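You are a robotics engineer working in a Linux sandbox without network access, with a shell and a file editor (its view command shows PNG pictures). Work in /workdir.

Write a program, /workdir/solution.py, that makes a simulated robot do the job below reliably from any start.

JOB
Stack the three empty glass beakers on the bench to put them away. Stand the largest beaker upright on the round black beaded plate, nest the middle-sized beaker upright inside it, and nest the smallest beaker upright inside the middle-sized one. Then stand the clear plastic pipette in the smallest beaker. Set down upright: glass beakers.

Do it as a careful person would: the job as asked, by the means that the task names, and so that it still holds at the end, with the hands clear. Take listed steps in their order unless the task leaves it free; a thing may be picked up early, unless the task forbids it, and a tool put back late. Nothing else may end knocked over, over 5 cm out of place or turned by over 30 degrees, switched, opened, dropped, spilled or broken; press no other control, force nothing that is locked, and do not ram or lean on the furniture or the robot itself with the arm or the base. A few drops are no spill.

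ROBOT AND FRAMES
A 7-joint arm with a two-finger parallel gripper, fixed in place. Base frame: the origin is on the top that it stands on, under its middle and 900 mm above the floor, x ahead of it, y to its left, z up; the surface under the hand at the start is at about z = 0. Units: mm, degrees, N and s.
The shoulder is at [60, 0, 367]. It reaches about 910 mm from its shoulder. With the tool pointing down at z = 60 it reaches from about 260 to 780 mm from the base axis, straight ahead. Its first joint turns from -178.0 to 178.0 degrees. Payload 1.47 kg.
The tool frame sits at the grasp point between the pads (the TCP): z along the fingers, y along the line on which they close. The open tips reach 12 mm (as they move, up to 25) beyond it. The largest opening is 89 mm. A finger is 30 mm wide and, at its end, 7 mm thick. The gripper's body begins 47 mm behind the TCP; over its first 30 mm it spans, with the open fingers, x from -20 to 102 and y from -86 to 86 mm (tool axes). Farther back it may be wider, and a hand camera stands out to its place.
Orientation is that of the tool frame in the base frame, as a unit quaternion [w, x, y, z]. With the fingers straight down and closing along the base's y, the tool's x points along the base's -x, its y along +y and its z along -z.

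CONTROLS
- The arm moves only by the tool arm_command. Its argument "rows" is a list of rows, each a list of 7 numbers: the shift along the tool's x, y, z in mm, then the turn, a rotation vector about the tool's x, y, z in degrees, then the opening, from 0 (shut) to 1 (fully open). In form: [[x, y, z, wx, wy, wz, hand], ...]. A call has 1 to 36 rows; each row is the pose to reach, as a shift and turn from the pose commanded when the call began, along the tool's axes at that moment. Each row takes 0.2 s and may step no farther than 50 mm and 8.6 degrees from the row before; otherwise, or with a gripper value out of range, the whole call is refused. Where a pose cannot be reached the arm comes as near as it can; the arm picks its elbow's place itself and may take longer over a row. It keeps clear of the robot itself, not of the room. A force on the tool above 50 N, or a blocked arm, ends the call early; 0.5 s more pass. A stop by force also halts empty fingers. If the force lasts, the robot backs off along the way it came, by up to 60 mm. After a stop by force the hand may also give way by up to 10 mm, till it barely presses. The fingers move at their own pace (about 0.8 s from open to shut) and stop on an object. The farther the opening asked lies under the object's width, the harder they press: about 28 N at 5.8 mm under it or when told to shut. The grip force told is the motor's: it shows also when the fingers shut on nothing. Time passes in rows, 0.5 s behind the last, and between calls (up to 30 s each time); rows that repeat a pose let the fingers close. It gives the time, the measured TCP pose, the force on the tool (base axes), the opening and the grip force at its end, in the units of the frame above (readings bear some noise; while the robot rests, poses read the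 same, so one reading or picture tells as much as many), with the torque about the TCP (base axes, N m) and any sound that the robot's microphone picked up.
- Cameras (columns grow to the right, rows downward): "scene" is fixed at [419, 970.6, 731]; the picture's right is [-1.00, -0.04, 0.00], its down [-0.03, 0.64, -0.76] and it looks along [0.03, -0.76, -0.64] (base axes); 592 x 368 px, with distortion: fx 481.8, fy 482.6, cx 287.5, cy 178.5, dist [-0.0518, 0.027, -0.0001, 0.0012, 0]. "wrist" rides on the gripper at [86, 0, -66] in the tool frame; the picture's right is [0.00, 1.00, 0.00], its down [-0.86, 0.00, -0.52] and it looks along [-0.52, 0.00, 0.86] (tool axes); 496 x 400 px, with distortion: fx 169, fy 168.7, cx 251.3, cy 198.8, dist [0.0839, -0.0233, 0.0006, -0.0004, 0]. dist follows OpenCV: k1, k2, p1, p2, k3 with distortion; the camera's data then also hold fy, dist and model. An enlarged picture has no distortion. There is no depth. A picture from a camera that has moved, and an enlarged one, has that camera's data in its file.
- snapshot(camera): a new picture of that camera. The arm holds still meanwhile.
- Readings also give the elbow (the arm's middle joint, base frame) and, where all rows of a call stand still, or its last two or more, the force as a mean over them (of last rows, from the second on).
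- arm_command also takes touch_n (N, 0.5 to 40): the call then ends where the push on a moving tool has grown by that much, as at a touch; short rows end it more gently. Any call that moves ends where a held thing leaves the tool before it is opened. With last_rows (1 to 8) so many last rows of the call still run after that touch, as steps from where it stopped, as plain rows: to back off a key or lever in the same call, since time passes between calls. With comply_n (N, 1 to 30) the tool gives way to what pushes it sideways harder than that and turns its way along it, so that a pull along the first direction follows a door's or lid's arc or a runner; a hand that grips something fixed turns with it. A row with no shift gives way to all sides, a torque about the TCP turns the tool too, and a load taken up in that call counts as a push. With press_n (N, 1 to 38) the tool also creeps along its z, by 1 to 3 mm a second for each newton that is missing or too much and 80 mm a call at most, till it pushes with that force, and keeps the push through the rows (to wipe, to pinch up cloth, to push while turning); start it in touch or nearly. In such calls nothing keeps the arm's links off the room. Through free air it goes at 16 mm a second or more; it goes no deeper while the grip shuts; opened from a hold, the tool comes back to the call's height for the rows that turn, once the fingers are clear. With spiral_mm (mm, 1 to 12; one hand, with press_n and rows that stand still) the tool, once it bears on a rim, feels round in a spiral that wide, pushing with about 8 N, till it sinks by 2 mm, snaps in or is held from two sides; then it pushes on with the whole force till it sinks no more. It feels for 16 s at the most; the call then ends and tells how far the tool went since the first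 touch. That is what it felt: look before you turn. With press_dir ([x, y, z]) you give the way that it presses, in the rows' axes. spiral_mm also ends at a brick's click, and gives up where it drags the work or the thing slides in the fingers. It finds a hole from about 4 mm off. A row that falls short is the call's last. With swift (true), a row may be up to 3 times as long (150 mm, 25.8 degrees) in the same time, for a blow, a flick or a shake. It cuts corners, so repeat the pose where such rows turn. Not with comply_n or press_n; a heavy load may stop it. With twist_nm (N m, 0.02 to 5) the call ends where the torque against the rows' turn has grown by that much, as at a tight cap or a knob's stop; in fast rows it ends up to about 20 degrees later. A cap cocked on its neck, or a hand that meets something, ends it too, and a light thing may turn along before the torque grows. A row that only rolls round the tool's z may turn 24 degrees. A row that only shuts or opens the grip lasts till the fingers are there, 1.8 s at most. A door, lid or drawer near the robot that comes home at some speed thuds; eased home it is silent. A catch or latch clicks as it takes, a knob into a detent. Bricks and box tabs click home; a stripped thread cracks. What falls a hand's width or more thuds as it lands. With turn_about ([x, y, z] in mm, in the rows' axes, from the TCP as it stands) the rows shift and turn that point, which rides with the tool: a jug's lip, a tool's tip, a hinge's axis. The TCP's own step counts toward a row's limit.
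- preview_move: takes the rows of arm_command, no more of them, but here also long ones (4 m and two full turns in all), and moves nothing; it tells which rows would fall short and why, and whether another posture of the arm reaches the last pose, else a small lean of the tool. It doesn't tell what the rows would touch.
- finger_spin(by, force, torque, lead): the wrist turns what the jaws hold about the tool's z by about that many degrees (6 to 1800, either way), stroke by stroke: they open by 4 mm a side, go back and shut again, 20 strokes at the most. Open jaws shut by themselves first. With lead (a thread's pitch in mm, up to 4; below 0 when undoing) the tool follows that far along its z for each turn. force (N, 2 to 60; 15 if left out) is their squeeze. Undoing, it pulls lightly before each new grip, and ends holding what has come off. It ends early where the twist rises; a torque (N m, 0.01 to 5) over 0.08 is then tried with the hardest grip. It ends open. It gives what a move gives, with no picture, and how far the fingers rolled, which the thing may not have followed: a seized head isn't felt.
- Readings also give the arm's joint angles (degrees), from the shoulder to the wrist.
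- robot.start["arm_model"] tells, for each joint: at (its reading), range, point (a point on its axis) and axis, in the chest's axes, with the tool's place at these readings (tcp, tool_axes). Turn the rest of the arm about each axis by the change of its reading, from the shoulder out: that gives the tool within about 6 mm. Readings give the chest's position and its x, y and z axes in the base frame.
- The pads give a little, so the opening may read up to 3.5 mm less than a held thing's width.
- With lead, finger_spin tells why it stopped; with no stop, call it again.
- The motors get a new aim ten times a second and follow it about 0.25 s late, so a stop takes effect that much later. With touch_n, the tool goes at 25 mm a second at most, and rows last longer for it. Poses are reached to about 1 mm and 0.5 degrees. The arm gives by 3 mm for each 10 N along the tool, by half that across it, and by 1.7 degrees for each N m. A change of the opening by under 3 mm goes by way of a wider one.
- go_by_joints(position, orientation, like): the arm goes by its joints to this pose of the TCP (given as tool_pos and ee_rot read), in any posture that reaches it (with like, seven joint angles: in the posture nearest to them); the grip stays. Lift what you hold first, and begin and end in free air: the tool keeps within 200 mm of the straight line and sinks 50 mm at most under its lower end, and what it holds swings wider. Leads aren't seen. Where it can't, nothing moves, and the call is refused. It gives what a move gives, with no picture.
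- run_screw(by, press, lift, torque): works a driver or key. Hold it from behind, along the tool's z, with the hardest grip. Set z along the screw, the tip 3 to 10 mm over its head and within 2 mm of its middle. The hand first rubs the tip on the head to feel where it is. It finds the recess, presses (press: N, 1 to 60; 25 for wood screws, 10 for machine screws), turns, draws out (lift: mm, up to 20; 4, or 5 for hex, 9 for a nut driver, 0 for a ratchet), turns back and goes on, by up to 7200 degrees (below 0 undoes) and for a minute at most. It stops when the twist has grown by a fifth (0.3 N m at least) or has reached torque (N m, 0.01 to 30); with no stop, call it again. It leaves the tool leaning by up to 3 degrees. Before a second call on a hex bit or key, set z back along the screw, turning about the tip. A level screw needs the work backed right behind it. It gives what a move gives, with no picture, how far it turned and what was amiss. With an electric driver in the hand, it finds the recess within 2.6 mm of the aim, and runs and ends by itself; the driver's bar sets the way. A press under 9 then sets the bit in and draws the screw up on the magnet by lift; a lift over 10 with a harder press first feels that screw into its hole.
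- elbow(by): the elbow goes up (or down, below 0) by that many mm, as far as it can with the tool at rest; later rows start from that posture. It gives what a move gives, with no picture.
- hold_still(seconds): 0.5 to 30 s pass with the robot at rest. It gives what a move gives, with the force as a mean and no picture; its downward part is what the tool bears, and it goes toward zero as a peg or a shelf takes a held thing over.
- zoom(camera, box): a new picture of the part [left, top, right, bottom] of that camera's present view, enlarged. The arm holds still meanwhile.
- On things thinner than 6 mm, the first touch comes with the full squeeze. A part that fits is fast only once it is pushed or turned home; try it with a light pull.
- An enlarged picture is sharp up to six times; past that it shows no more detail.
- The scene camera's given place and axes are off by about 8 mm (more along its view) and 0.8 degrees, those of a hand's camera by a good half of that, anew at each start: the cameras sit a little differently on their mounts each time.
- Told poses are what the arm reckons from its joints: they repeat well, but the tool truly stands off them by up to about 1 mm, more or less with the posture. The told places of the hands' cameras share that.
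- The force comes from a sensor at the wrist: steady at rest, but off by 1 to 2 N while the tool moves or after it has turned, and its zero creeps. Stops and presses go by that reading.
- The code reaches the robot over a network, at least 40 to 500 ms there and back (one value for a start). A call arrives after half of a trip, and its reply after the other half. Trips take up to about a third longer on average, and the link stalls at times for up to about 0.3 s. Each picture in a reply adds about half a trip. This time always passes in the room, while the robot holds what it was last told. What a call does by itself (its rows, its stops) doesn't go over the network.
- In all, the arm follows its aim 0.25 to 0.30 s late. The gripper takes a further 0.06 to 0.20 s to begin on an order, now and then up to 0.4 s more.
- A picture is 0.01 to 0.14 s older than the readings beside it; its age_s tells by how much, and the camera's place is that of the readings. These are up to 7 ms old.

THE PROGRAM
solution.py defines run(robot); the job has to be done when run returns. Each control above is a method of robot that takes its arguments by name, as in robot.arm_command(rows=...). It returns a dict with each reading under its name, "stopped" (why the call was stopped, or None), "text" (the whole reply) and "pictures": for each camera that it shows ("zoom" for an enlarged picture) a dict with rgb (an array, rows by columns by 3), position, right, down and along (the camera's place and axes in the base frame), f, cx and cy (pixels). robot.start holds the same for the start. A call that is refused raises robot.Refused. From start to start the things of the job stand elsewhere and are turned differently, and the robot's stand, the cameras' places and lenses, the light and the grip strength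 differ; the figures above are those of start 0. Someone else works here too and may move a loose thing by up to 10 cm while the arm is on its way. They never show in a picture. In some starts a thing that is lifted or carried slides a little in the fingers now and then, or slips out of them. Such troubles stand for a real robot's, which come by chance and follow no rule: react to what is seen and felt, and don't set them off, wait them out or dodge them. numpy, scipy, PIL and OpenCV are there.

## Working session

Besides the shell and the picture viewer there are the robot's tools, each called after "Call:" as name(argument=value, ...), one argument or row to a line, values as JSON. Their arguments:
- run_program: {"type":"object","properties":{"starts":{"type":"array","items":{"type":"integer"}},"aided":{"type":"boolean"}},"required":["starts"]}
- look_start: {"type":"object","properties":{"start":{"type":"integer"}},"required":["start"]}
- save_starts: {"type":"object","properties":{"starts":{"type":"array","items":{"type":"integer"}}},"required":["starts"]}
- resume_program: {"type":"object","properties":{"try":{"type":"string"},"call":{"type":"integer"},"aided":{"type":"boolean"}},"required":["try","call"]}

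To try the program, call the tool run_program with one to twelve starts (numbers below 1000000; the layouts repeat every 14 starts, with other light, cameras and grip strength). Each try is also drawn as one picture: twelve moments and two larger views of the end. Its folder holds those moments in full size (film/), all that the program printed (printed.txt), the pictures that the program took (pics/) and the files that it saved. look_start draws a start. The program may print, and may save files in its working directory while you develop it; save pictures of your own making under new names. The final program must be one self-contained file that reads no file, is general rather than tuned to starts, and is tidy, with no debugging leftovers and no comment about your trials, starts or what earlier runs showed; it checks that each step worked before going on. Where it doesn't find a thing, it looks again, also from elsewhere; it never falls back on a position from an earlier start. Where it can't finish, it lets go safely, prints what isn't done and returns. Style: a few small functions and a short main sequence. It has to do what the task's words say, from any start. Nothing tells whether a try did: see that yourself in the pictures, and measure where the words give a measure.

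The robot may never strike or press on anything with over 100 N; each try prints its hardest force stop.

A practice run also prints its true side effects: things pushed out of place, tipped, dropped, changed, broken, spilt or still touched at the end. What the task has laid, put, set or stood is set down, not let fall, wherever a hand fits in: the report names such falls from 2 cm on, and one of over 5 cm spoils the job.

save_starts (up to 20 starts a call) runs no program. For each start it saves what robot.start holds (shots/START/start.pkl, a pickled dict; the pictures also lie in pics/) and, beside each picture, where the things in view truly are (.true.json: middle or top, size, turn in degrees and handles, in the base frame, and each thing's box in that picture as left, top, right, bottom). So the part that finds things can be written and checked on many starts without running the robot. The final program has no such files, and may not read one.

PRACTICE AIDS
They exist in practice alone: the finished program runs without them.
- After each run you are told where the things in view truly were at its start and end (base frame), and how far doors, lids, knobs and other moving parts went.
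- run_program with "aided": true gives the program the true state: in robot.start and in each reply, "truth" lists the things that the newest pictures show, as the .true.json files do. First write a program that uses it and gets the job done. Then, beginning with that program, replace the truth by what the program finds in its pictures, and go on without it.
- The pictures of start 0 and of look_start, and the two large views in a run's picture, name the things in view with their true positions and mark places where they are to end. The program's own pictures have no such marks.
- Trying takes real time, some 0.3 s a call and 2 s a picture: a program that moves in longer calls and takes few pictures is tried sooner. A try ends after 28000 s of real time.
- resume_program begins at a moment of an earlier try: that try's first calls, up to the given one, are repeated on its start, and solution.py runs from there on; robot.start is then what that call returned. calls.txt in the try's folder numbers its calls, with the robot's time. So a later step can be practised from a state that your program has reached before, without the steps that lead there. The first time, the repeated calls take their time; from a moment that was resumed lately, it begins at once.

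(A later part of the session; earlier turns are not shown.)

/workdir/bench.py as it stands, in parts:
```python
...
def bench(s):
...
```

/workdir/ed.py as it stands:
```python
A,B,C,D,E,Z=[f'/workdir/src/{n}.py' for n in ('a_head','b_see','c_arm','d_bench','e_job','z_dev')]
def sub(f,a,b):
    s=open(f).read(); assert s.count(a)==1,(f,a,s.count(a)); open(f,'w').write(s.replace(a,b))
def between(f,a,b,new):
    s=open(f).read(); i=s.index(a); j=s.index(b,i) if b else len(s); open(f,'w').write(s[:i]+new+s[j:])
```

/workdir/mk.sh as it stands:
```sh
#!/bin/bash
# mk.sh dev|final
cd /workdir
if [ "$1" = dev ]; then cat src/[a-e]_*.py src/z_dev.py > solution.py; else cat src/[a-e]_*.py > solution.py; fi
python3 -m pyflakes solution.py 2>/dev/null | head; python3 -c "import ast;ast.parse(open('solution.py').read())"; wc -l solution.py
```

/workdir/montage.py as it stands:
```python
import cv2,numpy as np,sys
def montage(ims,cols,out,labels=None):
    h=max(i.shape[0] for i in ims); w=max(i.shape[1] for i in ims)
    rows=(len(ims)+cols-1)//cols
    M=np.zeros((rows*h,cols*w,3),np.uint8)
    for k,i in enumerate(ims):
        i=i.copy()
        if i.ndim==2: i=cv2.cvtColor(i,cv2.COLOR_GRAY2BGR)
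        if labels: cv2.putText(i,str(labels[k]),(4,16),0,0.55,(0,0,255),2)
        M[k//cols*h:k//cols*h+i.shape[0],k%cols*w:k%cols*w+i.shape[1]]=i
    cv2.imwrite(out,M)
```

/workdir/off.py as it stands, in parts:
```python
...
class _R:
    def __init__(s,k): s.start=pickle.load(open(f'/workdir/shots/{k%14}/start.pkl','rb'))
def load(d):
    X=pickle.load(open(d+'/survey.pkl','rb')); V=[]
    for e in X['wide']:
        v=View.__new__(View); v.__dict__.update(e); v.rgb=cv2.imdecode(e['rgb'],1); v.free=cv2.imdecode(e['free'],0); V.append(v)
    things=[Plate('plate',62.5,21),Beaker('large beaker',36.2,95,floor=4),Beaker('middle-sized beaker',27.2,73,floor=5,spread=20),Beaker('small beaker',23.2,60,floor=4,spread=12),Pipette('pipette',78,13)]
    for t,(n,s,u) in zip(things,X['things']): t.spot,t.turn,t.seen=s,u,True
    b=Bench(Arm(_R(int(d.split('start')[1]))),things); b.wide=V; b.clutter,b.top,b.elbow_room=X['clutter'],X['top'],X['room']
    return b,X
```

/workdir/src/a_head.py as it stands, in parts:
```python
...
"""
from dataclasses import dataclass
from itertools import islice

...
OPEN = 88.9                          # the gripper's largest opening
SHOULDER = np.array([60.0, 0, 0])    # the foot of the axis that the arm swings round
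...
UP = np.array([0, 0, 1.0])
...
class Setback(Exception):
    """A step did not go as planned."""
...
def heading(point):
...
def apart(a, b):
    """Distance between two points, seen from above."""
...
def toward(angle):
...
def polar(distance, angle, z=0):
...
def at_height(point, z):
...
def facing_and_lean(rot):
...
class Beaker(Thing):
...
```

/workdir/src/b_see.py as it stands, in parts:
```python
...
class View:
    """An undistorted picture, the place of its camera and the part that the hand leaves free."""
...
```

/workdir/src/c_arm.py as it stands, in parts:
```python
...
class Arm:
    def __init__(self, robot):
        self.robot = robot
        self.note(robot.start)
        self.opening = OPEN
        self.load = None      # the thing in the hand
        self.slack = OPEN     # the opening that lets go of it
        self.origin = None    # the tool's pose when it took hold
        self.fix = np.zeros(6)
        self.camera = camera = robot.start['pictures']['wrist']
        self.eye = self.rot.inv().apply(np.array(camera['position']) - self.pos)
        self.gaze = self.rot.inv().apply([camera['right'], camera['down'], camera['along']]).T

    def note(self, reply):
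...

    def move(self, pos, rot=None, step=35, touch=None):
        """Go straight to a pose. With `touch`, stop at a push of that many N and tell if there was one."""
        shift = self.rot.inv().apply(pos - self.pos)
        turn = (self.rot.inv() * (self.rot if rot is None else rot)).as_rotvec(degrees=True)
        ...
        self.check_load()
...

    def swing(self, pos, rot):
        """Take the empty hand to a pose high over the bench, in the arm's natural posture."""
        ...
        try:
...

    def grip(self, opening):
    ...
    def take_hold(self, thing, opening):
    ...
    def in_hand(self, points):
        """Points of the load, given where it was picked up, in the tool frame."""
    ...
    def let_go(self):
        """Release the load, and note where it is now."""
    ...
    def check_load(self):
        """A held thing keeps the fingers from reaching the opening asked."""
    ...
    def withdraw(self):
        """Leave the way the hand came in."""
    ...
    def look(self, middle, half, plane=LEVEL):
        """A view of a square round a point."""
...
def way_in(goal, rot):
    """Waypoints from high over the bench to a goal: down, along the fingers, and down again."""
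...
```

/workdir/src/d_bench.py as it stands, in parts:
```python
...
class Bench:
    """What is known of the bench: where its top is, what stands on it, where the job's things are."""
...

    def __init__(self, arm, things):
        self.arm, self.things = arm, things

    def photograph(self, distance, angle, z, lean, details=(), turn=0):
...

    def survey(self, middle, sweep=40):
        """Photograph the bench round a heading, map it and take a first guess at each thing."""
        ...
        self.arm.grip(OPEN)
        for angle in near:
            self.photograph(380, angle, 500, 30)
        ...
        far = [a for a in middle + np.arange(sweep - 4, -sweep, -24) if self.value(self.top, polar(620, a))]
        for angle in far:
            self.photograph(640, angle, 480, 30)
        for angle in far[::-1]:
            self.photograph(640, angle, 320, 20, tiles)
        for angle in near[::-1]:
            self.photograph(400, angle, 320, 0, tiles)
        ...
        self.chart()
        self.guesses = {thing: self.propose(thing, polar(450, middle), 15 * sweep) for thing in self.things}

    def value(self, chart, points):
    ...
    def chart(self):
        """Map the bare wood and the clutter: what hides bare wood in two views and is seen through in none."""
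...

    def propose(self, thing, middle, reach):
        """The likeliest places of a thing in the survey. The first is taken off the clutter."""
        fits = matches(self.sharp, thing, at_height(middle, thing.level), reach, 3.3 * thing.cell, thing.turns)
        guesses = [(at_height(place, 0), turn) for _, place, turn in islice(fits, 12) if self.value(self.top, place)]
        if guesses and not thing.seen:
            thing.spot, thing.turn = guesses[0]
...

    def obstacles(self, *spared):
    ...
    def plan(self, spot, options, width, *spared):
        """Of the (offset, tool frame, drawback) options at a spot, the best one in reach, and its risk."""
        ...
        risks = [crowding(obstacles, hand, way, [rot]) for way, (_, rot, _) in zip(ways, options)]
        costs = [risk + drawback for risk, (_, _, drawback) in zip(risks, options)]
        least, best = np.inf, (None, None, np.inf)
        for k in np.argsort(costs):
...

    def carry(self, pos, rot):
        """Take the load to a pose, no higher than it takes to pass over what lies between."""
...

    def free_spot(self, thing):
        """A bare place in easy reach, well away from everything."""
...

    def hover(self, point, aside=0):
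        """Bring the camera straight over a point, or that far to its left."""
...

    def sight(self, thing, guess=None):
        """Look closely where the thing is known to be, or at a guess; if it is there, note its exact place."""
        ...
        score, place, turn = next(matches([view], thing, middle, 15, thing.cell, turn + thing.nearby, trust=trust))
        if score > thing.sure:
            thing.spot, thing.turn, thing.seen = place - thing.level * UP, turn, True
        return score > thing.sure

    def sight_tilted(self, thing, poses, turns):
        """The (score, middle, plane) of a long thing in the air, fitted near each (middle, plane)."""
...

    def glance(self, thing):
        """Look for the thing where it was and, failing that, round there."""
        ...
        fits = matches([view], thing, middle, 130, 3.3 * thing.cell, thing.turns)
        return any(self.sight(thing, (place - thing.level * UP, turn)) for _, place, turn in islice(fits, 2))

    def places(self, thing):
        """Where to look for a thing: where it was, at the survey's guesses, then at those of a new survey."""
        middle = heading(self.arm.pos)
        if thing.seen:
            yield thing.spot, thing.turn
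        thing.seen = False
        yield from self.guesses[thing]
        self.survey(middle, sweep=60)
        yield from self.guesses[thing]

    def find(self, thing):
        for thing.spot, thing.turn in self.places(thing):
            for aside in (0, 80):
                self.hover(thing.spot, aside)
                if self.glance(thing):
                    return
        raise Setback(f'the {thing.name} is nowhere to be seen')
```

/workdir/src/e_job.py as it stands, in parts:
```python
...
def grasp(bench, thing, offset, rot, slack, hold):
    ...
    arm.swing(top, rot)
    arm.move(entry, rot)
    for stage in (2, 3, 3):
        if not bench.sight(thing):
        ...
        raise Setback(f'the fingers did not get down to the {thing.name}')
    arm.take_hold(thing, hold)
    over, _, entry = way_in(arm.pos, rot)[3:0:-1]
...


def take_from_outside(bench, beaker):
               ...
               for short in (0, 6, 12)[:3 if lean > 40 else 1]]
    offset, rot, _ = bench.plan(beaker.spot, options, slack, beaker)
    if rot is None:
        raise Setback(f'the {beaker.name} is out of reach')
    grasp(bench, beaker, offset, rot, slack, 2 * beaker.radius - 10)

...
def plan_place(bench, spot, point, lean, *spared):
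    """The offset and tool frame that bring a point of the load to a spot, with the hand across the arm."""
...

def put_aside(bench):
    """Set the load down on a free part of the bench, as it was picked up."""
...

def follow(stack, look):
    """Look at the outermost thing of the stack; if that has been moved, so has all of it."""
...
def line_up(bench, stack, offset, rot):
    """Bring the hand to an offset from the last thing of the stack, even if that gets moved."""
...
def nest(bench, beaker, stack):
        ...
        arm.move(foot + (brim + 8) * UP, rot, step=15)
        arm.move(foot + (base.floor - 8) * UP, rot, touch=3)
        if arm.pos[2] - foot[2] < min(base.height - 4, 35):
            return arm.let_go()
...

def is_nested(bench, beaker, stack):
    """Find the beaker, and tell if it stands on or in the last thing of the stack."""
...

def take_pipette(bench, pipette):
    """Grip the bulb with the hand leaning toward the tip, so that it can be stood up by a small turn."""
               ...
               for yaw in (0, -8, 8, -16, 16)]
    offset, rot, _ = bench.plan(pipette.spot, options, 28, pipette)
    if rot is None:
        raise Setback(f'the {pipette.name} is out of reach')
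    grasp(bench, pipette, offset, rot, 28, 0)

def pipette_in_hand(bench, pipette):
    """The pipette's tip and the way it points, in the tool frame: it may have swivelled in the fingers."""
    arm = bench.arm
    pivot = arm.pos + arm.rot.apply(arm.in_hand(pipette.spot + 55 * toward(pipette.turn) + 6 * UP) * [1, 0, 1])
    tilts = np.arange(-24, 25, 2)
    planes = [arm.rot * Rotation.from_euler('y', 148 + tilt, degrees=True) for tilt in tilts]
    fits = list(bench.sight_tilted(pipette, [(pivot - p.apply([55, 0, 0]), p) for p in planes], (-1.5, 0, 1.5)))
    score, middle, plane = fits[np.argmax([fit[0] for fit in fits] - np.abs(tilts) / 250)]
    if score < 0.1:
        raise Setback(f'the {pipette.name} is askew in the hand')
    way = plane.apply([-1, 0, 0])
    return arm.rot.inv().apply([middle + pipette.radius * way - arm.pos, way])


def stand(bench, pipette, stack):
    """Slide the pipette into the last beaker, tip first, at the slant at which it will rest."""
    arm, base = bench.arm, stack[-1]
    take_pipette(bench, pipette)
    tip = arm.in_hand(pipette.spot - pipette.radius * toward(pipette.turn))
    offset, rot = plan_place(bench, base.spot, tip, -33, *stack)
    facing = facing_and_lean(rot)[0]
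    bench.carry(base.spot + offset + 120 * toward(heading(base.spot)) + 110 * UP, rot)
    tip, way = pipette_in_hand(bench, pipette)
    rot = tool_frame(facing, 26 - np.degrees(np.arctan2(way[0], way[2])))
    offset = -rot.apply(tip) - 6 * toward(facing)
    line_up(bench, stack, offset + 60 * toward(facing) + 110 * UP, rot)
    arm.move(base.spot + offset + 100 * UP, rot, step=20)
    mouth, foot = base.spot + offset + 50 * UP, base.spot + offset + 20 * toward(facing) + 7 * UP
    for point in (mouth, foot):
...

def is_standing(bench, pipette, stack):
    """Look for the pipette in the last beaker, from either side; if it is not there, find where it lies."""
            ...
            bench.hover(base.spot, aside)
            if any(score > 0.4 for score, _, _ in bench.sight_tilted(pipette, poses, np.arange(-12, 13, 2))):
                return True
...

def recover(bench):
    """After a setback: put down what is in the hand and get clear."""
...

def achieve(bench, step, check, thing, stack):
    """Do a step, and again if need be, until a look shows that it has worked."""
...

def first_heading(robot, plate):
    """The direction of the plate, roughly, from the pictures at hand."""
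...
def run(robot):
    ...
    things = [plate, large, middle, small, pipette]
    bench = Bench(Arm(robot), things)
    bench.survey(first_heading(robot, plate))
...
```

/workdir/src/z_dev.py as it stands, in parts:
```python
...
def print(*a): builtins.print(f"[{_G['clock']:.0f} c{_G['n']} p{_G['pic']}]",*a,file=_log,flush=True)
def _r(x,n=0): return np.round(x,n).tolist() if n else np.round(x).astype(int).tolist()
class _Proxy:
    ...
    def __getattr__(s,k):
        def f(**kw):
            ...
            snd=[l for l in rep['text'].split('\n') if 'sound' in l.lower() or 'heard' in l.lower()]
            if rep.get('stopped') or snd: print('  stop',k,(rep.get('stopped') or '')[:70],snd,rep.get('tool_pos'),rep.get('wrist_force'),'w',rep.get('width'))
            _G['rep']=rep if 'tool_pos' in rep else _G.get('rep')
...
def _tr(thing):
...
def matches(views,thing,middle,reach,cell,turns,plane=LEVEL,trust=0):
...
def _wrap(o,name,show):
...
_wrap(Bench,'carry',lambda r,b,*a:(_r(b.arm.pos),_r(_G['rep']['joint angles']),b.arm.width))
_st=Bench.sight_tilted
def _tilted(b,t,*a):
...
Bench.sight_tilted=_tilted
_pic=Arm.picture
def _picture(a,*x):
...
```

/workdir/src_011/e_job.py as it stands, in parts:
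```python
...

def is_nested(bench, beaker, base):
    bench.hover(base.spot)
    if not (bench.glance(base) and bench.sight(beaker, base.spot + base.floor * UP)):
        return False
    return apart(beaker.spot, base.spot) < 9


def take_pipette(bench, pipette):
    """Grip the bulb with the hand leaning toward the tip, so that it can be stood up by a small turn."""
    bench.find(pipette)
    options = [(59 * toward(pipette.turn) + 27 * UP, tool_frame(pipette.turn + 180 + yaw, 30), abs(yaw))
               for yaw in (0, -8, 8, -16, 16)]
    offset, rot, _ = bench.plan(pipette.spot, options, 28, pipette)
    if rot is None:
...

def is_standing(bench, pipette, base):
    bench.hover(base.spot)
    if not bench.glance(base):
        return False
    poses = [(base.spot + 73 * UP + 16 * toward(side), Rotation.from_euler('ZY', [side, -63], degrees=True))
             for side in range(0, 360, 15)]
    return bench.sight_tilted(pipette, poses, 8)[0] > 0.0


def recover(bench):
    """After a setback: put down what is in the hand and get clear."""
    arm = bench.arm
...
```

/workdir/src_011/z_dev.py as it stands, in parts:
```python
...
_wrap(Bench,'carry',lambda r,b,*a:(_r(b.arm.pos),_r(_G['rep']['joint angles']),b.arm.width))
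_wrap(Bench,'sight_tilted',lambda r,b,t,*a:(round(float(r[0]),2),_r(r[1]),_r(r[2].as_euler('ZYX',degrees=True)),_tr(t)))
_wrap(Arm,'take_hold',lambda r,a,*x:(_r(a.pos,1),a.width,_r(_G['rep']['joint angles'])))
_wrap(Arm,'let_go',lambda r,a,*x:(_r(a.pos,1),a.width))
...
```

View /workdir/v/a.png

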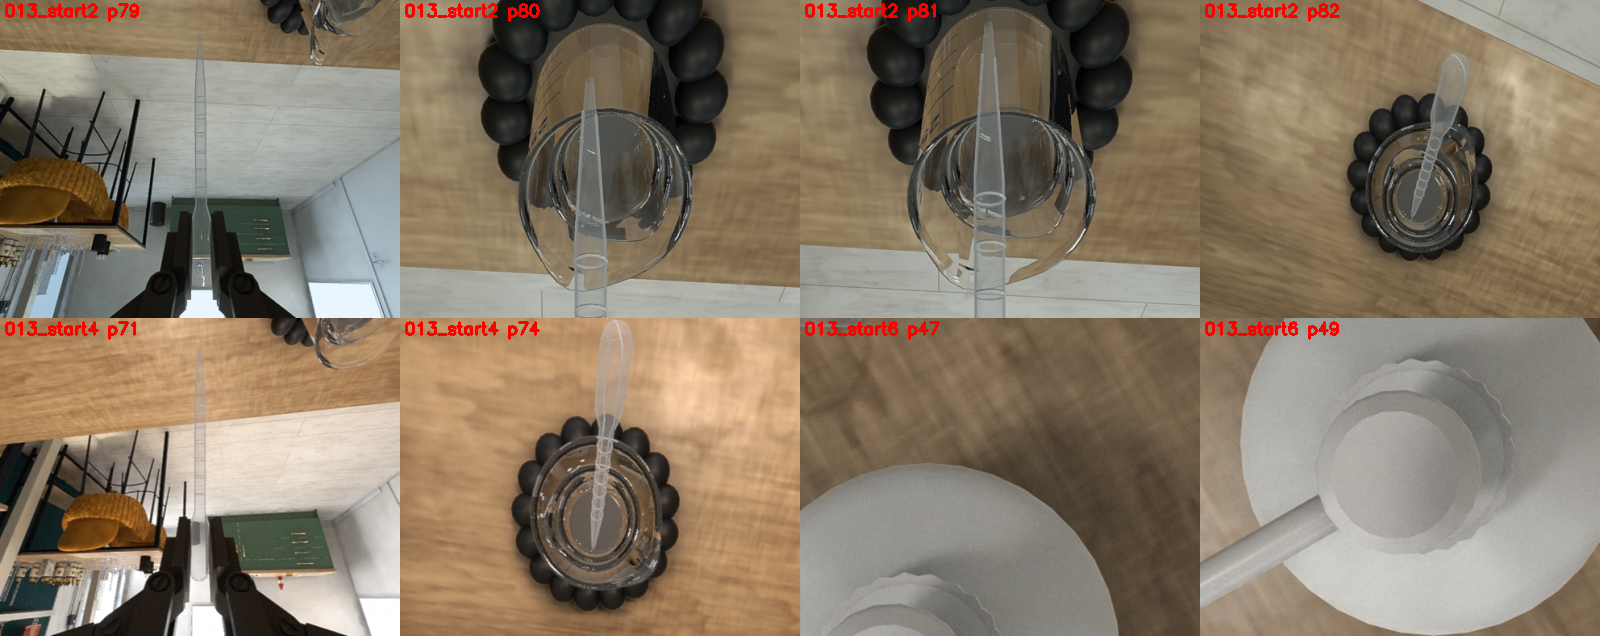

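```bash
cd /workdir && python3 - <<'EOF'
from ed import *
# ---- arm
between(C,'    def move(self','    def swing(self','''    def move(self, pos, rot=None, step=35, touch=None, within=12):
        """Go straight to a pose, or until a push of `touch` N. It is a setback not to get `within` so far."""
        shift = self.rot.inv().apply(pos - self.pos)
        turn = (self.rot.inv() * (self.rot if rot is None else rot)).as_rotvec(degrees=True)
        count = min(36, 1 + int(max(np.linalg.norm(shift) / step, np.linalg.norm(turn) / 7)))
        rows = [[*(k * np.r_[shift, turn] / count).tolist(), self.opening / OPEN] for k in range(1, count + 1)]
        guard = {'touch_n': touch} if touch else {}
        stopped = self.note(self.robot.arm_command(rows=rows, **guard))['stopped']
        self.check_load()
        if np.linalg.norm(pos - self.pos) > within:
            self.bumps.append(self.rot)
            raise Setback('the hand met something' if stopped else 'the hand fell short')

''')
sub(C,'''        self.fix = np.zeros(6)
''','''        self.bumps = []       # the tool frames in which moves have failed
        self.fix = np.zeros(6)
''')
# ---- bench
sub(D,'''    def __init__(self, arm, things):
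        self.arm, self.things = arm, things
''','''    def __init__(self, arm, things, middle):
        self.arm, self.things, self.guesses = arm, things, {}
        self.middles = cycle(middle + np.array([0, -12, 12]))
''')
sub(A,'import islice','import cycle, islice')
between(D,'    def survey(self','        for angle in far:\n','''    def spread(self, middle, distance):
        """Three headings that share out the bench's top at that distance."""
        on_top = [angle for angle in middle + np.arange(-60, 61, 2) if self.value(self.top, polar(distance, angle))]
        return np.quantile(on_top, (0.2, 0.5, 0.8)) if on_top else []

    def survey(self):
        """Photograph the bench, each time from other places; map it and take a first guess at each thing."""
        self.sharp, self.wide, middle = [], [], next(self.middles)
        tiles = [(x, y) for x in (68, 238) for y in (0, 130)]
        self.arm.grip(OPEN)
        for angle in (middle + 35, middle, middle - 35):
            self.photograph(380, angle, 500, 30)
        self.chart()
        near, far = self.spread(middle, 500), self.spread(middle, 760)
''')
sub(D,'for angle in near[::-1]:','for angle in near:')
sub(D,'polar(450, middle), 15 * sweep)','polar(450, middle), 600)')
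sub(D,'''    def propose(self, thing''','''    def may_stand(self, thing, place):
        """Round things that are not beakers give themselves away by hiding the wood under them."""
        on_wood = self.value(self.elbow_room, place) > 15 or place[2] > thing.level + 1
        return self.value(self.top, place) and (on_wood or not isinstance(thing, Beaker))

    def propose(self, thing''')
sub(D,'''        guesses = [(at_height(place, 0), turn) for _, place, turn in islice(fits, 12) if self.value(self.top, place)]
''','''        guesses = [(at_height(place, 0), turn) for _, place, turn in islice(fits, 20) if self.may_stand(thing, place)]
''')
sub(D,'''        costs = [risk + drawback for risk, (_, _, drawback) in zip(risks, options)]
''','''        costs = [risk + drawback + 20 * sum((rot * bump.inv()).magnitude() < 0.2 for bump in self.arm.bumps)
                 for risk, (_, rot, drawback) in zip(risks, options)]
''')
between(D,'    def free_spot','    def hover','''    def free_spot(self, thing, near):
        """A bare place in easy reach, well away from everything and otherwise near a point."""
        others = self.obstacles(thing)
        spots = [polar(r, heading(near) + a) for r in range(340, 540, 20) for a in range(-50, 51, 2)]
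        return max(spots, key=lambda spot: min(100, self.value(self.elbow_room, spot),
                                               others.query(spot + 50 * UP)[0]) - 0.05 * apart(spot, near))

''')
sub(D,'''        return any(self.sight(thing, (place - thing.level * UP, turn)) for _, place, turn in islice(fits, 2))
''','''        return any(self.sight(thing, (place - thing.level * UP, turn))
                   for _, place, turn in islice(fits, 3) if self.may_stand(thing, place))
''')
sub(D,'''        middle = heading(self.arm.pos)
        if thing.seen:''','''        if thing.seen:''')
sub(D,'''        yield from self.guesses[thing]
        self.survey(middle, sweep=60)
''','''        yield from self.guesses.get(thing, [])
        self.survey()
''')
# ---- job
between(E,'    arm.move(entry, rot)\n','    arm.take_hold(thing, hold)','''    arm.move(entry, rot, touch=6)
    for stage in (2, 3, 3):
        if not bench.sight(thing):
            raise Setback(f'the {thing.name} has been moved')
        arm.move(way_in(thing.spot + offset, rot)[stage], rot, touch=5, within=4)
    arm.move(thing.spot + offset, rot, touch=4, within=8)
''')
sub(E,'''    offset, rot, _ = bench.plan(beaker.spot, options, slack, beaker)
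    if rot is None:
        raise Setback(f'the {beaker.name} is out of reach')''','''    offset, rot, risk = bench.plan(beaker.spot, options, slack, beaker)
    if risk > 100:
        raise Setback(f'there is no clear way to the {beaker.name}')''')
sub(E,'''    offset, rot, _ = bench.plan(pipette.spot, options, 28, pipette)
    if rot is None:
        raise Setback(f'the {pipette.name} is out of reach')''','''    offset, rot, risk = bench.plan(pipette.spot, options, 28, pipette)
    if risk > 200:
        raise Setback(f'there is no clear way to the {pipette.name}')''')
between(E,'def put_aside','def follow','''def over_free_spot(bench):
    """Bring the load, turned as it was picked up, 30 mm over a free part of the bench near the plate."""
    arm = bench.arm
    spot = bench.free_spot(arm.load, bench.things[0].spot)
    offset, rot = plan_place(bench, spot, arm.in_hand(arm.load.spot), facing_and_lean(arm.origin[1])[1])
    bench.carry(spot + offset + 30 * UP, rot)


def put_aside(bench):
    arm = bench.arm
    over_free_spot(bench)
    arm.move(arm.pos - 42 * UP, touch=3, within=28)
    arm.let_go()
    arm.withdraw()


''')
sub(E,'''        arm.move(foot + (base.floor - 8) * UP, rot, touch=3)
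''','''        arm.move(foot + (base.floor - 8) * UP, rot, touch=3, within=np.inf)
''')
between(E,'def pipette_in_hand','def is_standing','''def pipette_in_hand(bench, pipette):
    """The pipette's tip and the way it points, in the tool frame, as seen against bare wood."""
    arm = bench.arm
    over_free_spot(bench)
    pivot = arm.pos + arm.rot.apply(arm.in_hand(pipette.spot + 55 * toward(pipette.turn) + 6 * UP) * [1, 0, 1])
    planes = [arm.rot * Rotation.from_euler('y', 148 + tilt, degrees=True) for tilt in np.arange(-20, 21, 2)]
    score, middle, plane = bench.sight_tilted(pipette, [(pivot - p.apply([55, 0, 0]), p) for p in planes], 3)
    if score < 0.45:
        raise Setback(f'the {pipette.name} is askew in the hand')
    way = plane.apply([-1, 0, 0])
    return arm.rot.inv().apply([middle + pipette.radius * way - arm.pos, way])


def stand(bench, pipette, stack, slant=19):
    """Slide the pipette into the last beaker, tip first, slanting toward the side where it will rest."""
    arm, base = bench.arm, stack[-1]
    take_pipette(bench, pipette)
    tip, way = pipette_in_hand(bench, pipette)
    offset, rot = plan_place(bench, base.spot + 7 * UP, tip, slant - np.degrees(np.arctan2(way[0], way[2])), *stack)
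    ahead = toward(facing_and_lean(rot)[0])
    line_up(bench, stack, offset + 60 * ahead + 110 * UP, rot)
    for across, height in ((-6, 100), (-6, 50), (8, 7)):
        arm.move(base.spot + offset + across * ahead + height * UP, rot, touch=3)
    arm.let_go()
    arm.move(arm.pos - rot.apply(60 * UP), step=12)


''')
sub(E,"if any(score > 0.4 for score, _, _ in bench.sight_tilted(pipette, poses, np.arange(-12, 13, 2))):","if bench.sight_tilted(pipette, poses, 12)[0] > 0.4:")
between(D,'    def sight_tilted','    def glance','''    def sight_tilted(self, thing, poses, play):
        """The best (score, middle, plane) of a long thing in the air, fitted near each (middle, plane)."""
        middles = np.array([middle for middle, _ in poses])
        view = self.arm.look(middles.mean(0), thing.radius + 25, poses[len(poses) // 2][1])
        fits = [(*next(matches([view], thing, middle, 10, 0.8, np.arange(-play, play + 1, 1.5), plane)), plane)
                for middle, plane in poses]
        score, middle, turn, plane = max(fits, key=lambda fit: fit[0])
        return score, middle, plane * Rotation.from_euler('z', turn, degrees=True)

''')
between(E,'def achieve','def first_heading','''def achieve(bench, thing, stack):
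    """Add a thing to the stack, trying again if need be, until a look shows that it is there."""
    step, check = (stand, is_standing) if isinstance(thing, Pipette) else (nest, is_nested)
    for attempts_left in range(6, -1, -1):
        try:
            recover(bench)
            if check(bench, thing, stack):
                return
            if attempts_left:
                step(bench, thing, stack)
        except (Setback, bench.arm.robot.Refused) as trouble:
            print(f'Setback: {trouble}.')
    raise Setback(f'the {thing.name} could not be put in its place')


''')
between(E,'    bench = Bench(Arm(robot), things)',None,'''    bench = Bench(Arm(robot), things, first_heading(robot, plate))
    stack = [plate]
    try:
        bench.find(plate)
        for thing in things[1:]:
            achieve(bench, thing, stack)
            stack.append(thing)
        print('The beakers are nested on the plate and the pipette stands in the smallest.')
    except (Setback, robot.Refused) as trouble:
        print(f'Stopped: {trouble}. Not in place:', ', '.join(thing.name for thing in things[len(stack):]))
        with suppress(Setback, robot.Refused):
            recover(bench)

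''')
sub(A,'from dataclasses','from contextlib import suppress\nfrom dataclasses')
between(Z,"_st=Bench.sight_tilted","_pic=Arm.picture","""_wrap(Bench,'sight_tilted',lambda r,b,t,*a:(round(float(r[0]),2),_r(r[1]),_r(r[2].as_euler('ZYX',degrees=True)),_tr(t)))
""")
sub(Z,"[0] if k==0 else ''" if False else "(rep.get('stopped') or '')[:70]","(rep.get('stopped') or '').replace('the force on the tool changed by as much as was asked','touch')[:60]")
sub('off.py',"things); b.wide","things,0); b.wide")
EOF
./mk.sh dev; cat > t17.py <<'EOF'
exec(open('off.py').read())
import glob, bench as B
for d in sorted(glob.glob('runs/013_*')):
    b,X=load(d); s=int(d.split('start')[1]); o,ang=B.bench(s); f=lambda p:np.round(B.rot(ang).T@(p[:2]-o)).astype(int).tolist()
    P=b.things[0].spot; h=heading(P); L=b.things[1]; L.spot=P
    sp=b.free_spot(b.things[2],P)
    print(s,'plate',f(P),'spot',f(sp),round(apart(sp,SHOULDER)),'room',round(b.value(b.elbow_room,sp)),round(b.obstacles(b.things[2]).query(sp+50*UP)[0]),'near',(b.spread(h,500)-ang).round(),'far',(b.spread(h,760)-ang).round(),[round(b.value(b.elbow_room,np.array(X['T'][n]['centre']))) for n in ('large glass beaker','glass beaker','small glass beaker')])
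EOF
python3 t17.py
```

```text
914 solution.py
1 plate [204, 130] spot [49, 114] 340 room 97 98 near [-43. -20.   2.] far [-40. -20.  -1.] [156, 68, 72]
10 plate [175, 208] spot [244, 62] 380 room 104 103 near [-39. -20.  -1.] far [-39. -22.  -5.] [103, 72, 18]
2 plate [179, 163] spot [305, 65] 480 room 107 102 near [-38. -17.   3.] far [-39. -20.  -2.] [84, 119, 222]
3 plate [-24, 144] spot [138, 150] 380 room 106 104 near [-39. -18.   3.] far [-39. -20.  -1.] [91, 156, 168]
4 plate [175, 99] spot [324, 37] 520 room 105 103 near [-47. -23.   1.] far [-40. -21.  -2.] [149, 64, 55]
5 plate [278, 141] spot [119, 108] 360 room 101 104 near [-43. -20.   2.] far [-39. -20.  -2.] [122, 108, 64]
6 plate [267, 192] spot [290, 29] 440 room 107 107 near [-36. -17.   3.] far [-38. -20.  -2.] [42, 52, 42]
7 plate [144, 151] spot [293, 93] 520 room 104 102 near [-47. -24.  -2.] far [-45. -25.  -6.] [96, 72, 174]
```

```bash
cd /workdir && cat runs/013_start4/pics/$(ls runs/013_start4/pics | grep json | sed -n 60p) | head -c 600; cat > t18.py <<'EOF'
exec(open('off.py').read())
import glob,re,json
def pic(d,p,fix):
    f=sorted(glob.glob(d+'/pics/*.png'))[p-1]; j=json.load(open(f[:-4]+'.json')); j['rgb']=cv2.imread(f)[...,::-1].copy(); return View(j,fix)
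M=Beaker('m',27.2,73); S=Beaker('s',23.2,60)
if __name__=='__main__':
  for d in sorted(glob.glob('runs/01[23]_*')):
    T=open(d+'/log.txt').read(); fix=np.array(eval(re.search(r'calibrate (\[.*?\])',T)[1])); R={}
    for m in re.finditer(r'p(\d+)\] +fine\+ (large|middl|small) [\d.]+ \[([-\d.]+), ([-\d.]+), ([\d.]+)\] \S+ truth \[(-?\d+), (-?\d+), (\d+)\] tilt \d+ yaw (\S+) cam (\d+)\n.*is_nested True',T):
        R[m[2]]=(int(m[1]),np.array([int(m[6]),int(m[7]),0.]),float(m[9]))
    out=[]
    for th,n,prev,z in ((M,'middl','large',83),(S,'small','middl',74)):
        if n in R and prev in R:
            p,c,yaw=R[n]
            for q in (p,R[prev][0]):
                v=pic(d,q,fix)
                out+=[next(matches([v],th,c+z*UP,r,.3,t))[0] for r,t in ((2.5,yaw+np.arange(-15,16,7.5)),(15,th.nearby))]
    print(d[5:],np.round(out,2))
EOF
python3 t18.py
```

```text
{"position": [497.6, 175.0, 365.6], "right": [0.3752, -0.927, -0.0027], "down": [-0.7936, -0.3228, 0.5157], "along": [-0.479, -0.1914, -0.8567], "f": 958.8, "cx": 246.3, "cy": 793.5, "age_s": 0.02}012_start0 [0.27 0.29 0.16 0.25 0.28 0.28 0.32 0.28]
012_start10 []
012_start11 [0.26 0.33 0.08 0.27 0.24 0.31 0.21 0.29]
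012_start9 [0.26 0.28 0.2  0.26 0.24 0.27 0.19 0.24]
013_start1 []
013_start10 [0.27 0.3  0.17 0.25 0.27 0.3  0.27 0.25]
013_start2 [0.36 0.39 0.2  0.29 0.23 0.29 0.17 0.23]
013_start3 [0.32 0.35 0.19 0.31 0.25 0.28 0.27 0.24]
013_start4 [0.3  0.32 0.24 0.29 0.22 0.29 0.23 0.25]
013_start5 [0.41 0.41 0.16 0.24 0.26 0.3  0.22 0.24]
013_start6 []
013_start7 [0.34 0.36 0.26 0.26 0.27 0.28 0.27 0.26]
```

```bash
cd /workdir && python3 - <<'EOF'
from ed import *
between(E,'def is_nested','def take_pipette','''def is_nested(bench, beaker, base):
    """Only the true rim stays put among the stack's reflections as the camera goes from side to side."""
    middle, views = base.spot + (base.floor + beaker.level) * UP, []
    for aside in (-90, 0, 90):
        bench.hover(base.spot, aside)
        views.append(bench.arm.look(middle, base.radius + 15))
    score, place, turn = next(matches(views, beaker, middle, base.radius - beaker.radius, 0.4, beaker.nearby))
    if score > 0:
        beaker.spot = at_height(beaker.spot, base.spot[2] + base.floor)
    return score > 0


''')
between(E,'def is_standing','def recover','''def is_standing(bench, pipette, base):
    poses = [(base.spot + 73 * UP + 16 * toward(side), Rotation.from_euler('ZY', [side, -63], degrees=True))
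             for side in range(0, 360, 15)]
    for aside in (0, 130, -130):
        bench.hover(base.spot, aside)
        if bench.sight_tilted(pipette, poses, 12)[0] > 0.45:
            return True
    return False


''')
between(E,'    for attempts_left in','        except (Setback, bench','''    for attempts_left in range(6, -1, -1):
        try:
            recover(bench)
            if thing.seen and apart(thing.spot, stack[0].spot) < stack[0].radius and check(bench, thing, stack[-1]):
                return
            if attempts_left:
                bench.find(thing)
                step(bench, thing, stack)
''')
sub(D,'''        if score > thing.sure:
            thing.spot, thing.turn, thing.seen = place - thing.level * UP, turn, True
        return score > thing.sure
''','''        if score < thing.sure or not self.may_stand(thing, place):
            return False
        thing.spot, thing.turn, thing.seen = place - thing.level * UP, turn, True
        return True
''')
sub(D,'self.value(self.elbow_room, place) > 15 or','self.value(self.elbow_room, place) > 0 or')
sub(D,'''        return any(self.sight(thing, (place - thing.level * UP, turn))
                   for _, place, turn in islice(fits, 3) if self.may_stand(thing, place))
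''','''        return any(self.sight(thing, (place - thing.level * UP, turn)) for _, place, turn in islice(fits, 3))
''')
sub(D,'''    def find(self, thing):
''','''    def find(self, thing):
        """Find a thing. A likeness at another height does not stay put when seen from a second place."""
''')
sub(D,'''                if self.glance(thing):
                    return
''','''                if self.glance(thing):
                    self.hover(thing.spot, -40)
                    if self.sight(thing):
                        return
''')
sub(Z,"_pic=Arm.picture","""_isn=is_nested
def is_nested(b,beaker,base):
    V=[]; _l=b.arm.look
    b.arm.look=lambda *a:V.append(_l(*a)) or V[-1]
    r=_isn(b,beaker,base); del b.arm.look
    pickle.dump(dict(V=[dict(v.__dict__,rgb=cv2.imencode('.png',v.rgb)[1],free=cv2.imencode('.png',v.free)[1]) for v in V],T=_G['t'],spot=beaker.spot,turn=beaker.turn),open(f'stack_{beaker.name[0]}.pkl','wb'))
    return r
_pic=Arm.picture""")
EOF
./mk.sh dev
```

```text
924 solution.py
```

Call:
run_program(
  starts=[1,6,10,8,12,13],
  aided=true,
)

```text
start 1: the program ran to its end; ended at 436 s after 297 calls; force stops 0; side effects: none; picture: runs/014_start1/film.png
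truly, at the start (base frame, mm): large glass beaker middle [600.0, 528.0, 48.0], turned -66.0 degrees; beaded black coaster middle [400.0, 361.0, 11.0], turned 87.0 degrees; glass beaker middle [773.0, 352.0, 37.0], turned 90.0 degrees; small glass beaker middle [498.0, 450.0, 30.0], turned 145.0 degrees; short plastic pipette middle [348.0, 123.0, 5.0], turned 132.0 degrees; magnetic stir bar middle [487.0, 218.0, 4.0], turned -25.0 degrees; stirrer speed dial middle [436.0, 48.0, 57.0], turned to 0.0 degrees (shut 0.0, open 270.0); scale tare button middle [629.0, 199.0, 19.0], slid to -0.0 (shut 0.0, open 2.0)
truly, at the end (base frame, mm): large glass beaker middle [401.0, 360.0, 55.0], turned -104.0 degrees; beaded black coaster middle [400.0, 361.0, 11.0], turned 87.0 degrees; glass beaker middle [401.0, 361.0, 48.0], turned 109.0 degrees; small glass beaker middle [401.0, 361.0, 45.0], turned 101.0 degrees; short plastic pipette middle [385.0, 374.0, 88.0], turned 177.0 degrees; magnetic stir bar middle [487.0, 218.0, 4.0], turned -25.0 degrees; stirrer speed dial middle [436.0, 48.0, 57.0], turned to 0.0 degrees (shut 0.0, open 270.0); scale tare button middle [629.0, 199.0, 19.0], slid to -0.0 (shut 0.0, open 2.0); magnetic stirrer middle [509.0, 28.0, 25.0], turned -135.0 degrees; perfume bottle cap middle [240.0, -71.0, 73.0], turned -130.0 degrees
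truly, parts that move: stirrer speed dial turns from 0 (shut) to 270 (open) degrees: 0 at the start, 0 to 0 on the way, 0 at the end; scale tare button slides from 0 (shut) to 2 (open) mm: -0 at the start, -0 to -0 on the way, -0 at the end; alcohol pump slides from 0 (shut) to 13 (open) mm: -0 at the start, -0 to -0 on the way, -0 at the end

start 6: the program ran to its end; ended at 478 s after 266 calls; force stops 0; side effects: none; picture: runs/014_start6/film.png
truly, at the start (base frame, mm): large glass beaker middle [558.0, 651.0, 48.0], turned 31.0 degrees; beaded black coaster middle [294.0, 341.0, 11.0], turned -86.0 degrees; glass beaker middle [426.0, 159.0, 37.0], turned 111.0 degrees; small glass beaker middle [390.0, 477.0, 30.0], turned -80.0 degrees; short plastic pipette middle [242.0, 17.0, 5.0], turned 132.0 degrees
truly, at the end (base frame, mm): large glass beaker middle [294.0, 342.0, 55.0], turned 85.0 degrees; beaded black coaster middle [294.0, 341.0, 11.0], turned -86.0 degrees; glass beaker middle [294.0, 341.0, 48.0], turned 72.0 degrees; small glass beaker middle [294.0, 341.0, 45.0], turned -150.0 degrees; short plastic pipette middle [277.0, 353.0, 88.0], turned 151.0 degrees; magnetic stir bar middle [381.0, 112.0, 4.0], turned -25.0 degrees; stirrer speed dial middle [330.0, -58.0, 57.0], turned to 0.0 degrees (shut 0.0, open 270.0); scale tare button middle [523.0, 93.0, 19.0], slid to -0.0 (shut 0.0, open 2.0)
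truly, parts that move: alcohol pump slides from 0 (shut) to 13 (open) mm: -0 at the start, -0 to -0 on the way, -0 at the end; scale tare button slides from 0 (shut) to 2 (open) mm: -0 at the start, -0 to -0 on the way, -0 at the end; stirrer speed dial turns from 0 (shut) to 270 (open) degrees: 0 at the start, 0 to 0 on the way, 0 at the end

start 10: the program ran to its end; ended at 454 s after 268 calls; force stops 0; side effects: none; picture: runs/014_start10/film.png
truly, at the start (base frame, mm): large glass beaker middle [798.0, -263.0, 48.0], turned 16.0 degrees; beaded black coaster middle [357.0, 50.0, 11.0], turned 177.0 degrees; glass beaker middle [504.0, -213.0, 37.0], turned 173.0 degrees; small glass beaker middle [499.0, 92.0, 30.0], turned 88.0 degrees; short plastic pipette middle [183.0, -160.0, 5.0], turned 87.0 degrees; stirrer speed dial middle [192.0, -274.0, 57.0], turned to 0.0 degrees (shut 0.0, open 270.0); magnetic stirrer middle [230.0, -340.0, 25.0], turned 180.0 degrees; dropper cap middle [60.0, -420.0, 85.0], turned 180.0 degrees; scale tare button middle [435.0, -304.0, 19.0], slid to -0.0 (shut 0.0, open 2.0); magnetic stirrer plug middle [350.0, -638.0, 110.0], turned 180.0 degrees; magnetic stir bar middle [348.0, -191.0, 4.0], turned -70.0 degrees; scale middle [490.0, -390.0, 9.0], turned 180.0 degrees; magnetic stirrer cord middle [313.0, -547.0, 15.0]; dropper bottle middle [60.0, -420.0, 64.0], turned 180.0 degrees; dropper cap middle [-25.0, -420.0, 85.0], turned -173.0 degrees; unlabelled perfume bottle middle [50.0, -310.0, 36.0], turned 175.0 degrees
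truly, at the end (base frame, mm): large glass beaker middle [358.0, 50.0, 55.0], turned 40.0 degrees; beaded black coaster middle [357.0, 50.0, 11.0], turned 177.0 degrees; glass beaker middle [358.0, 50.0, 48.0], turned -108.0 degrees; small glass beaker middle [358.0, 50.0, 45.0], turned 131.0 degrees; short plastic pipette middle [354.0, 70.0, 88.0], turned 95.0 degrees; magnetic stir bar middle [348.0, -191.0, 4.0], turned -70.0 degrees; scale tare button middle [435.0, -304.0, 19.0], slid to -0.0 (shut 0.0, open 2.0); stirrer speed dial middle [192.0, -274.0, 57.0], turned to 0.0 degrees (shut 0.0, open 270.0); magnetic stirrer middle [230.0, -340.0, 25.0], turned 180.0 degrees
truly, parts that move: stirrer speed dial turns from 0 (shut) to 270 (open) degrees: 0 at the start, 0 to 0 on the way, 0 at the end; scale tare button slides from 0 (shut) to 2 (open) mm: -0 at the start, -0 to -0 on the way, -0 at the end; alcohol pump slides from 0 (shut) to 13 (open) mm: -0 at the start, -0 to -0 on the way, -0 at the end

start 8: the program ran to its end; ended at 433 s after 299 calls; force stops 0; side effects: none; picture: runs/014_start8/film.png
truly, at the start (base frame, mm): large glass beaker middle [690.0, 38.0, 48.0], turned -144.0 degrees; beaded black coaster middle [272.0, -49.0, 11.0], turned -89.0 degrees; glass beaker middle [827.0, -220.0, 37.0], turned -146.0 degrees; small glass beaker middle [536.0, 50.0, 30.0], turned 93.0 degrees; short plastic pipette middle [183.0, -160.0, 5.0], turned 87.0 degrees
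truly, at the end (base frame, mm): large glass beaker middle [273.0, -50.0, 55.0], turned 130.0 degrees; beaded black coaster middle [272.0, -49.0, 11.0], turned -89.0 degrees; glass beaker middle [272.0, -50.0, 48.0], turned -143.0 degrees; small glass beaker middle [272.0, -50.0, 45.0], turned 118.0 degrees; short plastic pipette middle [278.0, -30.0, 88.0], turned 148.0 degrees; stirrer speed dial middle [192.0, -274.0, 57.0], turned to 0.0 degrees (shut 0.0, open 270.0); magnetic stir bar middle [348.0, -191.0, 4.0], turned -70.0 degrees; magnetic stirrer middle [230.0, -340.0, 25.0], turned 180.0 degrees; scale tare button middle [435.0, -304.0, 19.0], slid to -0.0 (shut 0.0, open 2.0); perfume bottle cap middle [-30.0, -220.0, 73.0], turned -175.0 degrees; unlabelled perfume bottle middle [50.0, -310.0, 36.0], turned 175.0 degrees; dropper cap middle [60.0, -420.0, 85.0], turned 180.0 degrees; unlabelled perfume bottle middle [-30.0, -220.0, 36.0], turned -175.0 degrees; dropper bottle middle [60.0, -420.0, 64.0], turned 180.0 degrees; scale middle [490.0, -390.0, 9.0], turned 180.0 degrees; dropper cap middle [-25.0, -420.0, 85.0], turned -173.0 degrees
truly, parts that move: alcohol pump slides from 0 (shut) to 13 (open) mm: -0 at the start, -0 to -0 on the way, -0 at the end; scale tare button slides from 0 (shut) to 2 (open) mm: -0 at the start, -0 to -0 on the way, -0 at the end; stirrer speed dial turns from 0 (shut) to 270 (open) degrees: 0 at the start, 0 to 0 on the way, 0 at the end; atomiser button slides from 0 (shut) to 5 (open) mm: -0 at the start, -0 to -0 on the way, -0 at the end

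start 12: the program ran to its end; ended at 387 s after 266 calls; force stops 0; side effects: none; picture: runs/014_start12/film.png
truly, at the start (base frame, mm): large glass beaker middle [756.0, 374.0, 48.0], turned 141.0 degrees; beaded black coaster middle [403.0, 374.0, 11.0], turned 84.0 degrees; glass beaker middle [598.0, 447.0, 37.0], turned 126.0 degrees; small glass beaker middle [549.0, 275.0, 30.0], turned 70.0 degrees; short plastic pipette middle [348.0, 123.0, 5.0], turned 132.0 degrees; dropper cap middle [446.0, -148.0, 85.0], turned -135.0 degrees; dropper cap middle [385.0, -208.0, 85.0], turned -128.0 degrees; stirrer speed dial middle [436.0, 48.0, 57.0], turned to 0.0 degrees (shut 0.0, open 270.0); dropper bottle middle [446.0, -148.0, 64.0], turned -135.0 degrees; unlabelled perfume bottle middle [361.0, -78.0, 36.0], turned -140.0 degrees; magnetic stirrer middle [509.0, 28.0, 25.0], turned -135.0 degrees; perfume bottle cap middle [240.0, -71.0, 73.0], turned -130.0 degrees; dropper bottle middle [385.0, -208.0, 64.0], turned -128.0 degrees; dropper cap middle [325.0, -269.0, 85.0], turned -121.0 degrees; atomiser button middle [170.0, -141.0, 108.0], slid to -0.0 (shut 0.0, open 5.0); unlabelled perfume bottle middle [240.0, -71.0, 36.0], turned -130.0 degrees
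truly, at the end (base frame, mm): large glass beaker middle [403.0, 374.0, 55.0], turned -155.0 degrees; beaded black coaster middle [403.0, 374.0, 11.0], turned 84.0 degrees; glass beaker middle [403.0, 372.0, 48.0], turned 179.0 degrees; small glass beaker middle [403.0, 373.0, 47.0], turned 135.0 degrees; short plastic pipette middle [386.0, 386.0, 89.0], turned -154.0 degrees; magnetic stir bar middle [487.0, 218.0, 4.0], turned -25.0 degrees; stirrer speed dial middle [436.0, 48.0, 57.0], turned to 0.0 degrees (shut 0.0, open 270.0); scale tare button middle [629.0, 199.0, 19.0], slid to -0.0 (shut 0.0, open 2.0); magnetic stirrer middle [509.0, 28.0, 25.0], turned -135.0 degrees
truly, parts that move: stirrer speed dial turns from 0 (shut) to 270 (open) degrees: 0 at the start, 0 to 0 on the way, 0 at the end; atomiser button slides from 0 (shut) to 5 (open) mm: -0 at the start, -0 to -0 on the way, -0 at the end; alcohol pump slides from 0 (shut) to 13 (open) mm: -0 at the start, -0 to -0 on the way, -0 at the end; scale tare button slides from 0 (shut) to 2 (open) mm: -0 at the start, -0 to -0 on the way, -0 at the end

start 13: the program ran to its end; ended at 477 s after 328 calls; force stops 0; side effects: none; picture: runs/014_start13/film.png
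truly, at the start (base frame, mm): large glass beaker middle [610.0, 521.0, 48.0], turned 163.0 degrees; beaded black coaster middle [434.0, 382.0, 11.0], turned -141.0 degrees; glass beaker middle [759.0, 384.0, 37.0], turned -94.0 degrees; small glass beaker middle [500.0, 596.0, 30.0], turned -78.0 degrees; short plastic pipette middle [348.0, 123.0, 5.0], turned 132.0 degrees; dropper cap middle [446.0, -148.0, 85.0], turned -135.0 degrees; dropper cap middle [385.0, -208.0, 85.0], turned -128.0 degrees; perfume bottle cap middle [240.0, -71.0, 73.0], turned -130.0 degrees; atomiser button middle [170.0, -141.0, 108.0], slid to -0.0 (shut 0.0, open 5.0); dropper cap middle [325.0, -269.0, 85.0], turned -121.0 degrees; stirrer speed dial middle [436.0, 48.0, 57.0], turned to 0.0 degrees (shut 0.0, open 270.0); dropper bottle middle [446.0, -148.0, 64.0], turned -135.0 degrees; unlabelled perfume bottle middle [361.0, -78.0, 36.0], turned -140.0 degrees; dropper bottle middle [385.0, -208.0, 64.0], turned -128.0 degrees; unlabelled perfume bottle middle [240.0, -71.0, 36.0], turned -130.0 degrees; short glass funnel middle [297.0, -155.0, 35.0], turned -45.0 degrees
truly, at the end (base frame, mm): large glass beaker middle [435.0, 382.0, 55.0], turned -151.0 degrees; beaded black coaster middle [434.0, 382.0, 11.0], turned -141.0 degrees; glass beaker middle [435.0, 379.0, 48.0], turned -171.0 degrees; small glass beaker middle [434.0, 379.0, 45.0], turned -86.0 degrees; short plastic pipette middle [422.0, 397.0, 88.0], turned -153.0 degrees; magnetic stir bar middle [487.0, 218.0, 4.0], turned -25.0 degrees; stirrer speed dial middle [436.0, 48.0, 57.0], turned to 0.0 degrees (shut 0.0, open 270.0); scale tare button middle [629.0, 199.0, 19.0], slid to -0.0 (shut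 0.0, open 2.0); magnetic stirrer middle [509.0, 28.0, 25.0], turned -135.0 degrees
truly, parts that move: atomiser button slides from 0 (shut) to 5 (open) mm: -0 at the start, -0 to -0 on the way, -0 at the end; stirrer speed dial turns from 0 (shut) to 270 (open) degrees: 0 at the start, 0 to 0 on the way, 0 at the end; alcohol pump slides from 0 (shut) to 13 (open) mm: -0 at the start, -0 to -0 on the way, -0 at the end; scale tare button slides from 0 (shut) to 2 (open) mm: -0 at the start, -0 to -0 on the way, -0 at the end
```

```bash
cd /workdir; cp -r src src_014; for d in runs/014*; do echo == $d; grep -E "Setback|SLID|left the|tilted|in_hand|REFUSED|risk ([5-9]|[0-9][0-9])" $d/log.txt | cut -c1-150; done
```

```text
== runs/014_start1
[404 c278 p87] sight_tilted (0.62, [295, 247, 36], [132, 0, 0], 'truth [296, 246, 34] tilt 88 yaw -139.0') 5s
[404 c278 p87] pipette_in_hand ([108, -1, 89], [0.87, 0.0, 0.5]) 16s
[436 c297 p90] sight_tilted (0.76, [385, 374, 98], [135, -63, 0], 'truth [385, 374, 88] tilt 28 yaw 177.0') 12s
== runs/014_start10
[319 c196 p71] plan yaw 45 lean -0 risk 7.9 r 302 off [0, 0, 62] 0s
[356 c221 p76] REFUSED go_by_joints it found no way there; nothing moved
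[362 c225 p77] REFUSED go_by_joints it found no way there; nothing moved
[365 c228 p78] plan yaw -130 lean 30 risk 13.6 r 202 off [59, -2, 27] 0s
[413 c249 p82] sight_tilted (0.62, [498, -28, 31], [83, -4, 0], 'truth [499, -22, 35] tilt 89 yaw 172.0') 7s
[413 c249 p82] pipette_in_hand ([109, -1, 101], [0.83, -0.0, 0.56]) 23s
[453 c268 p85] sight_tilted (0.57, [354, 69, 97], [100, -63, -9], 'truth [354, 70, 88] tilt 29 yaw 95.0') 9s
== runs/014_start12
[353 c247 p82] sight_tilted (0.62, [298, 245, 29], [132, -6, 0], 'truth [293, 248, 35] tilt 88 yaw -138.0') 6s
[353 c247 p82] pipette_in_hand ([107, -1, 106], [0.81, 0.0, 0.59]) 18s
[387 c266 p85] sight_tilted (0.66, [387, 385, 94], [140, -61, 22], 'truth [386, 386, 89] tilt 29 yaw -154.0') 12s
== runs/014_start13
[444 c309 p92]     SLID pipet [3, 1, 2] tilt 89 w 12.3
[444 c309 p92] sight_tilted (0.65, [316, 248, 29], [130, -6, 0], 'truth [314, 253, 35] tilt 89 yaw -140.0') 4s
[444 c309 p92] pipette_in_hand ([107, 2, 106], [0.81, -0.0, 0.59]) 16s
[477 c328 p95] sight_tilted (0.71, [423, 397, 95], [124, -62, -17], 'truth [422, 397, 88] tilt 29 yaw -153.0') 12s
== runs/014_start6
[257 c150 p61] plan yaw -70 lean -0 risk 16.0 r 414 off [0, 0, 74] 0s
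[338 c196 p71] plan yaw -70 lean 0 risk 20.0 r 414 off [0, 0, 62] 0s
[430 c242 p81] plan yaw -95 lean 30 risk 25.2 r 460 off [-30, 51, 29] 0s
[439 c247 p82] sight_tilted (0.61, [438, 260, 32], [121, -4, 0], 'truth [435, 266, 35] tilt 88 yaw -150.0') 7s
[439 c247 p82] pipette_in_hand ([109, 1, 101], [0.83, -0.0, 0.56]) 21s
[477 c266 p85] sight_tilted (0.54, [278, 352, 91], [145, -61, -22], 'truth [277, 353, 88] tilt 29 yaw 151.0') 16s
== runs/014_start8
[350 c252 p81] REFUSED go_by_joints it found no way there; nothing moved
[353 c256 p82] REFUSED go_by_joints it found no way there; nothing moved
[356 c259 p83] plan yaw -130 lean 30 risk 19.1 r 202 off [59, -2, 27] 0s
[398 c280 p87] sight_tilted (0.62, [419, -3, 29], [86, -6, 0], 'truth [419, 4, 34] tilt 88 yaw 175.0') 6s
[398 c280 p87] pipette_in_hand ([108, 0, 105], [0.81, 0.0, 0.59]) 21s
[432 c299 p90] sight_tilted (0.69, [279, -31, 96], [80, -63, 9], 'truth [278, -30, 88] tilt 29 yaw 148.0') 8s
```

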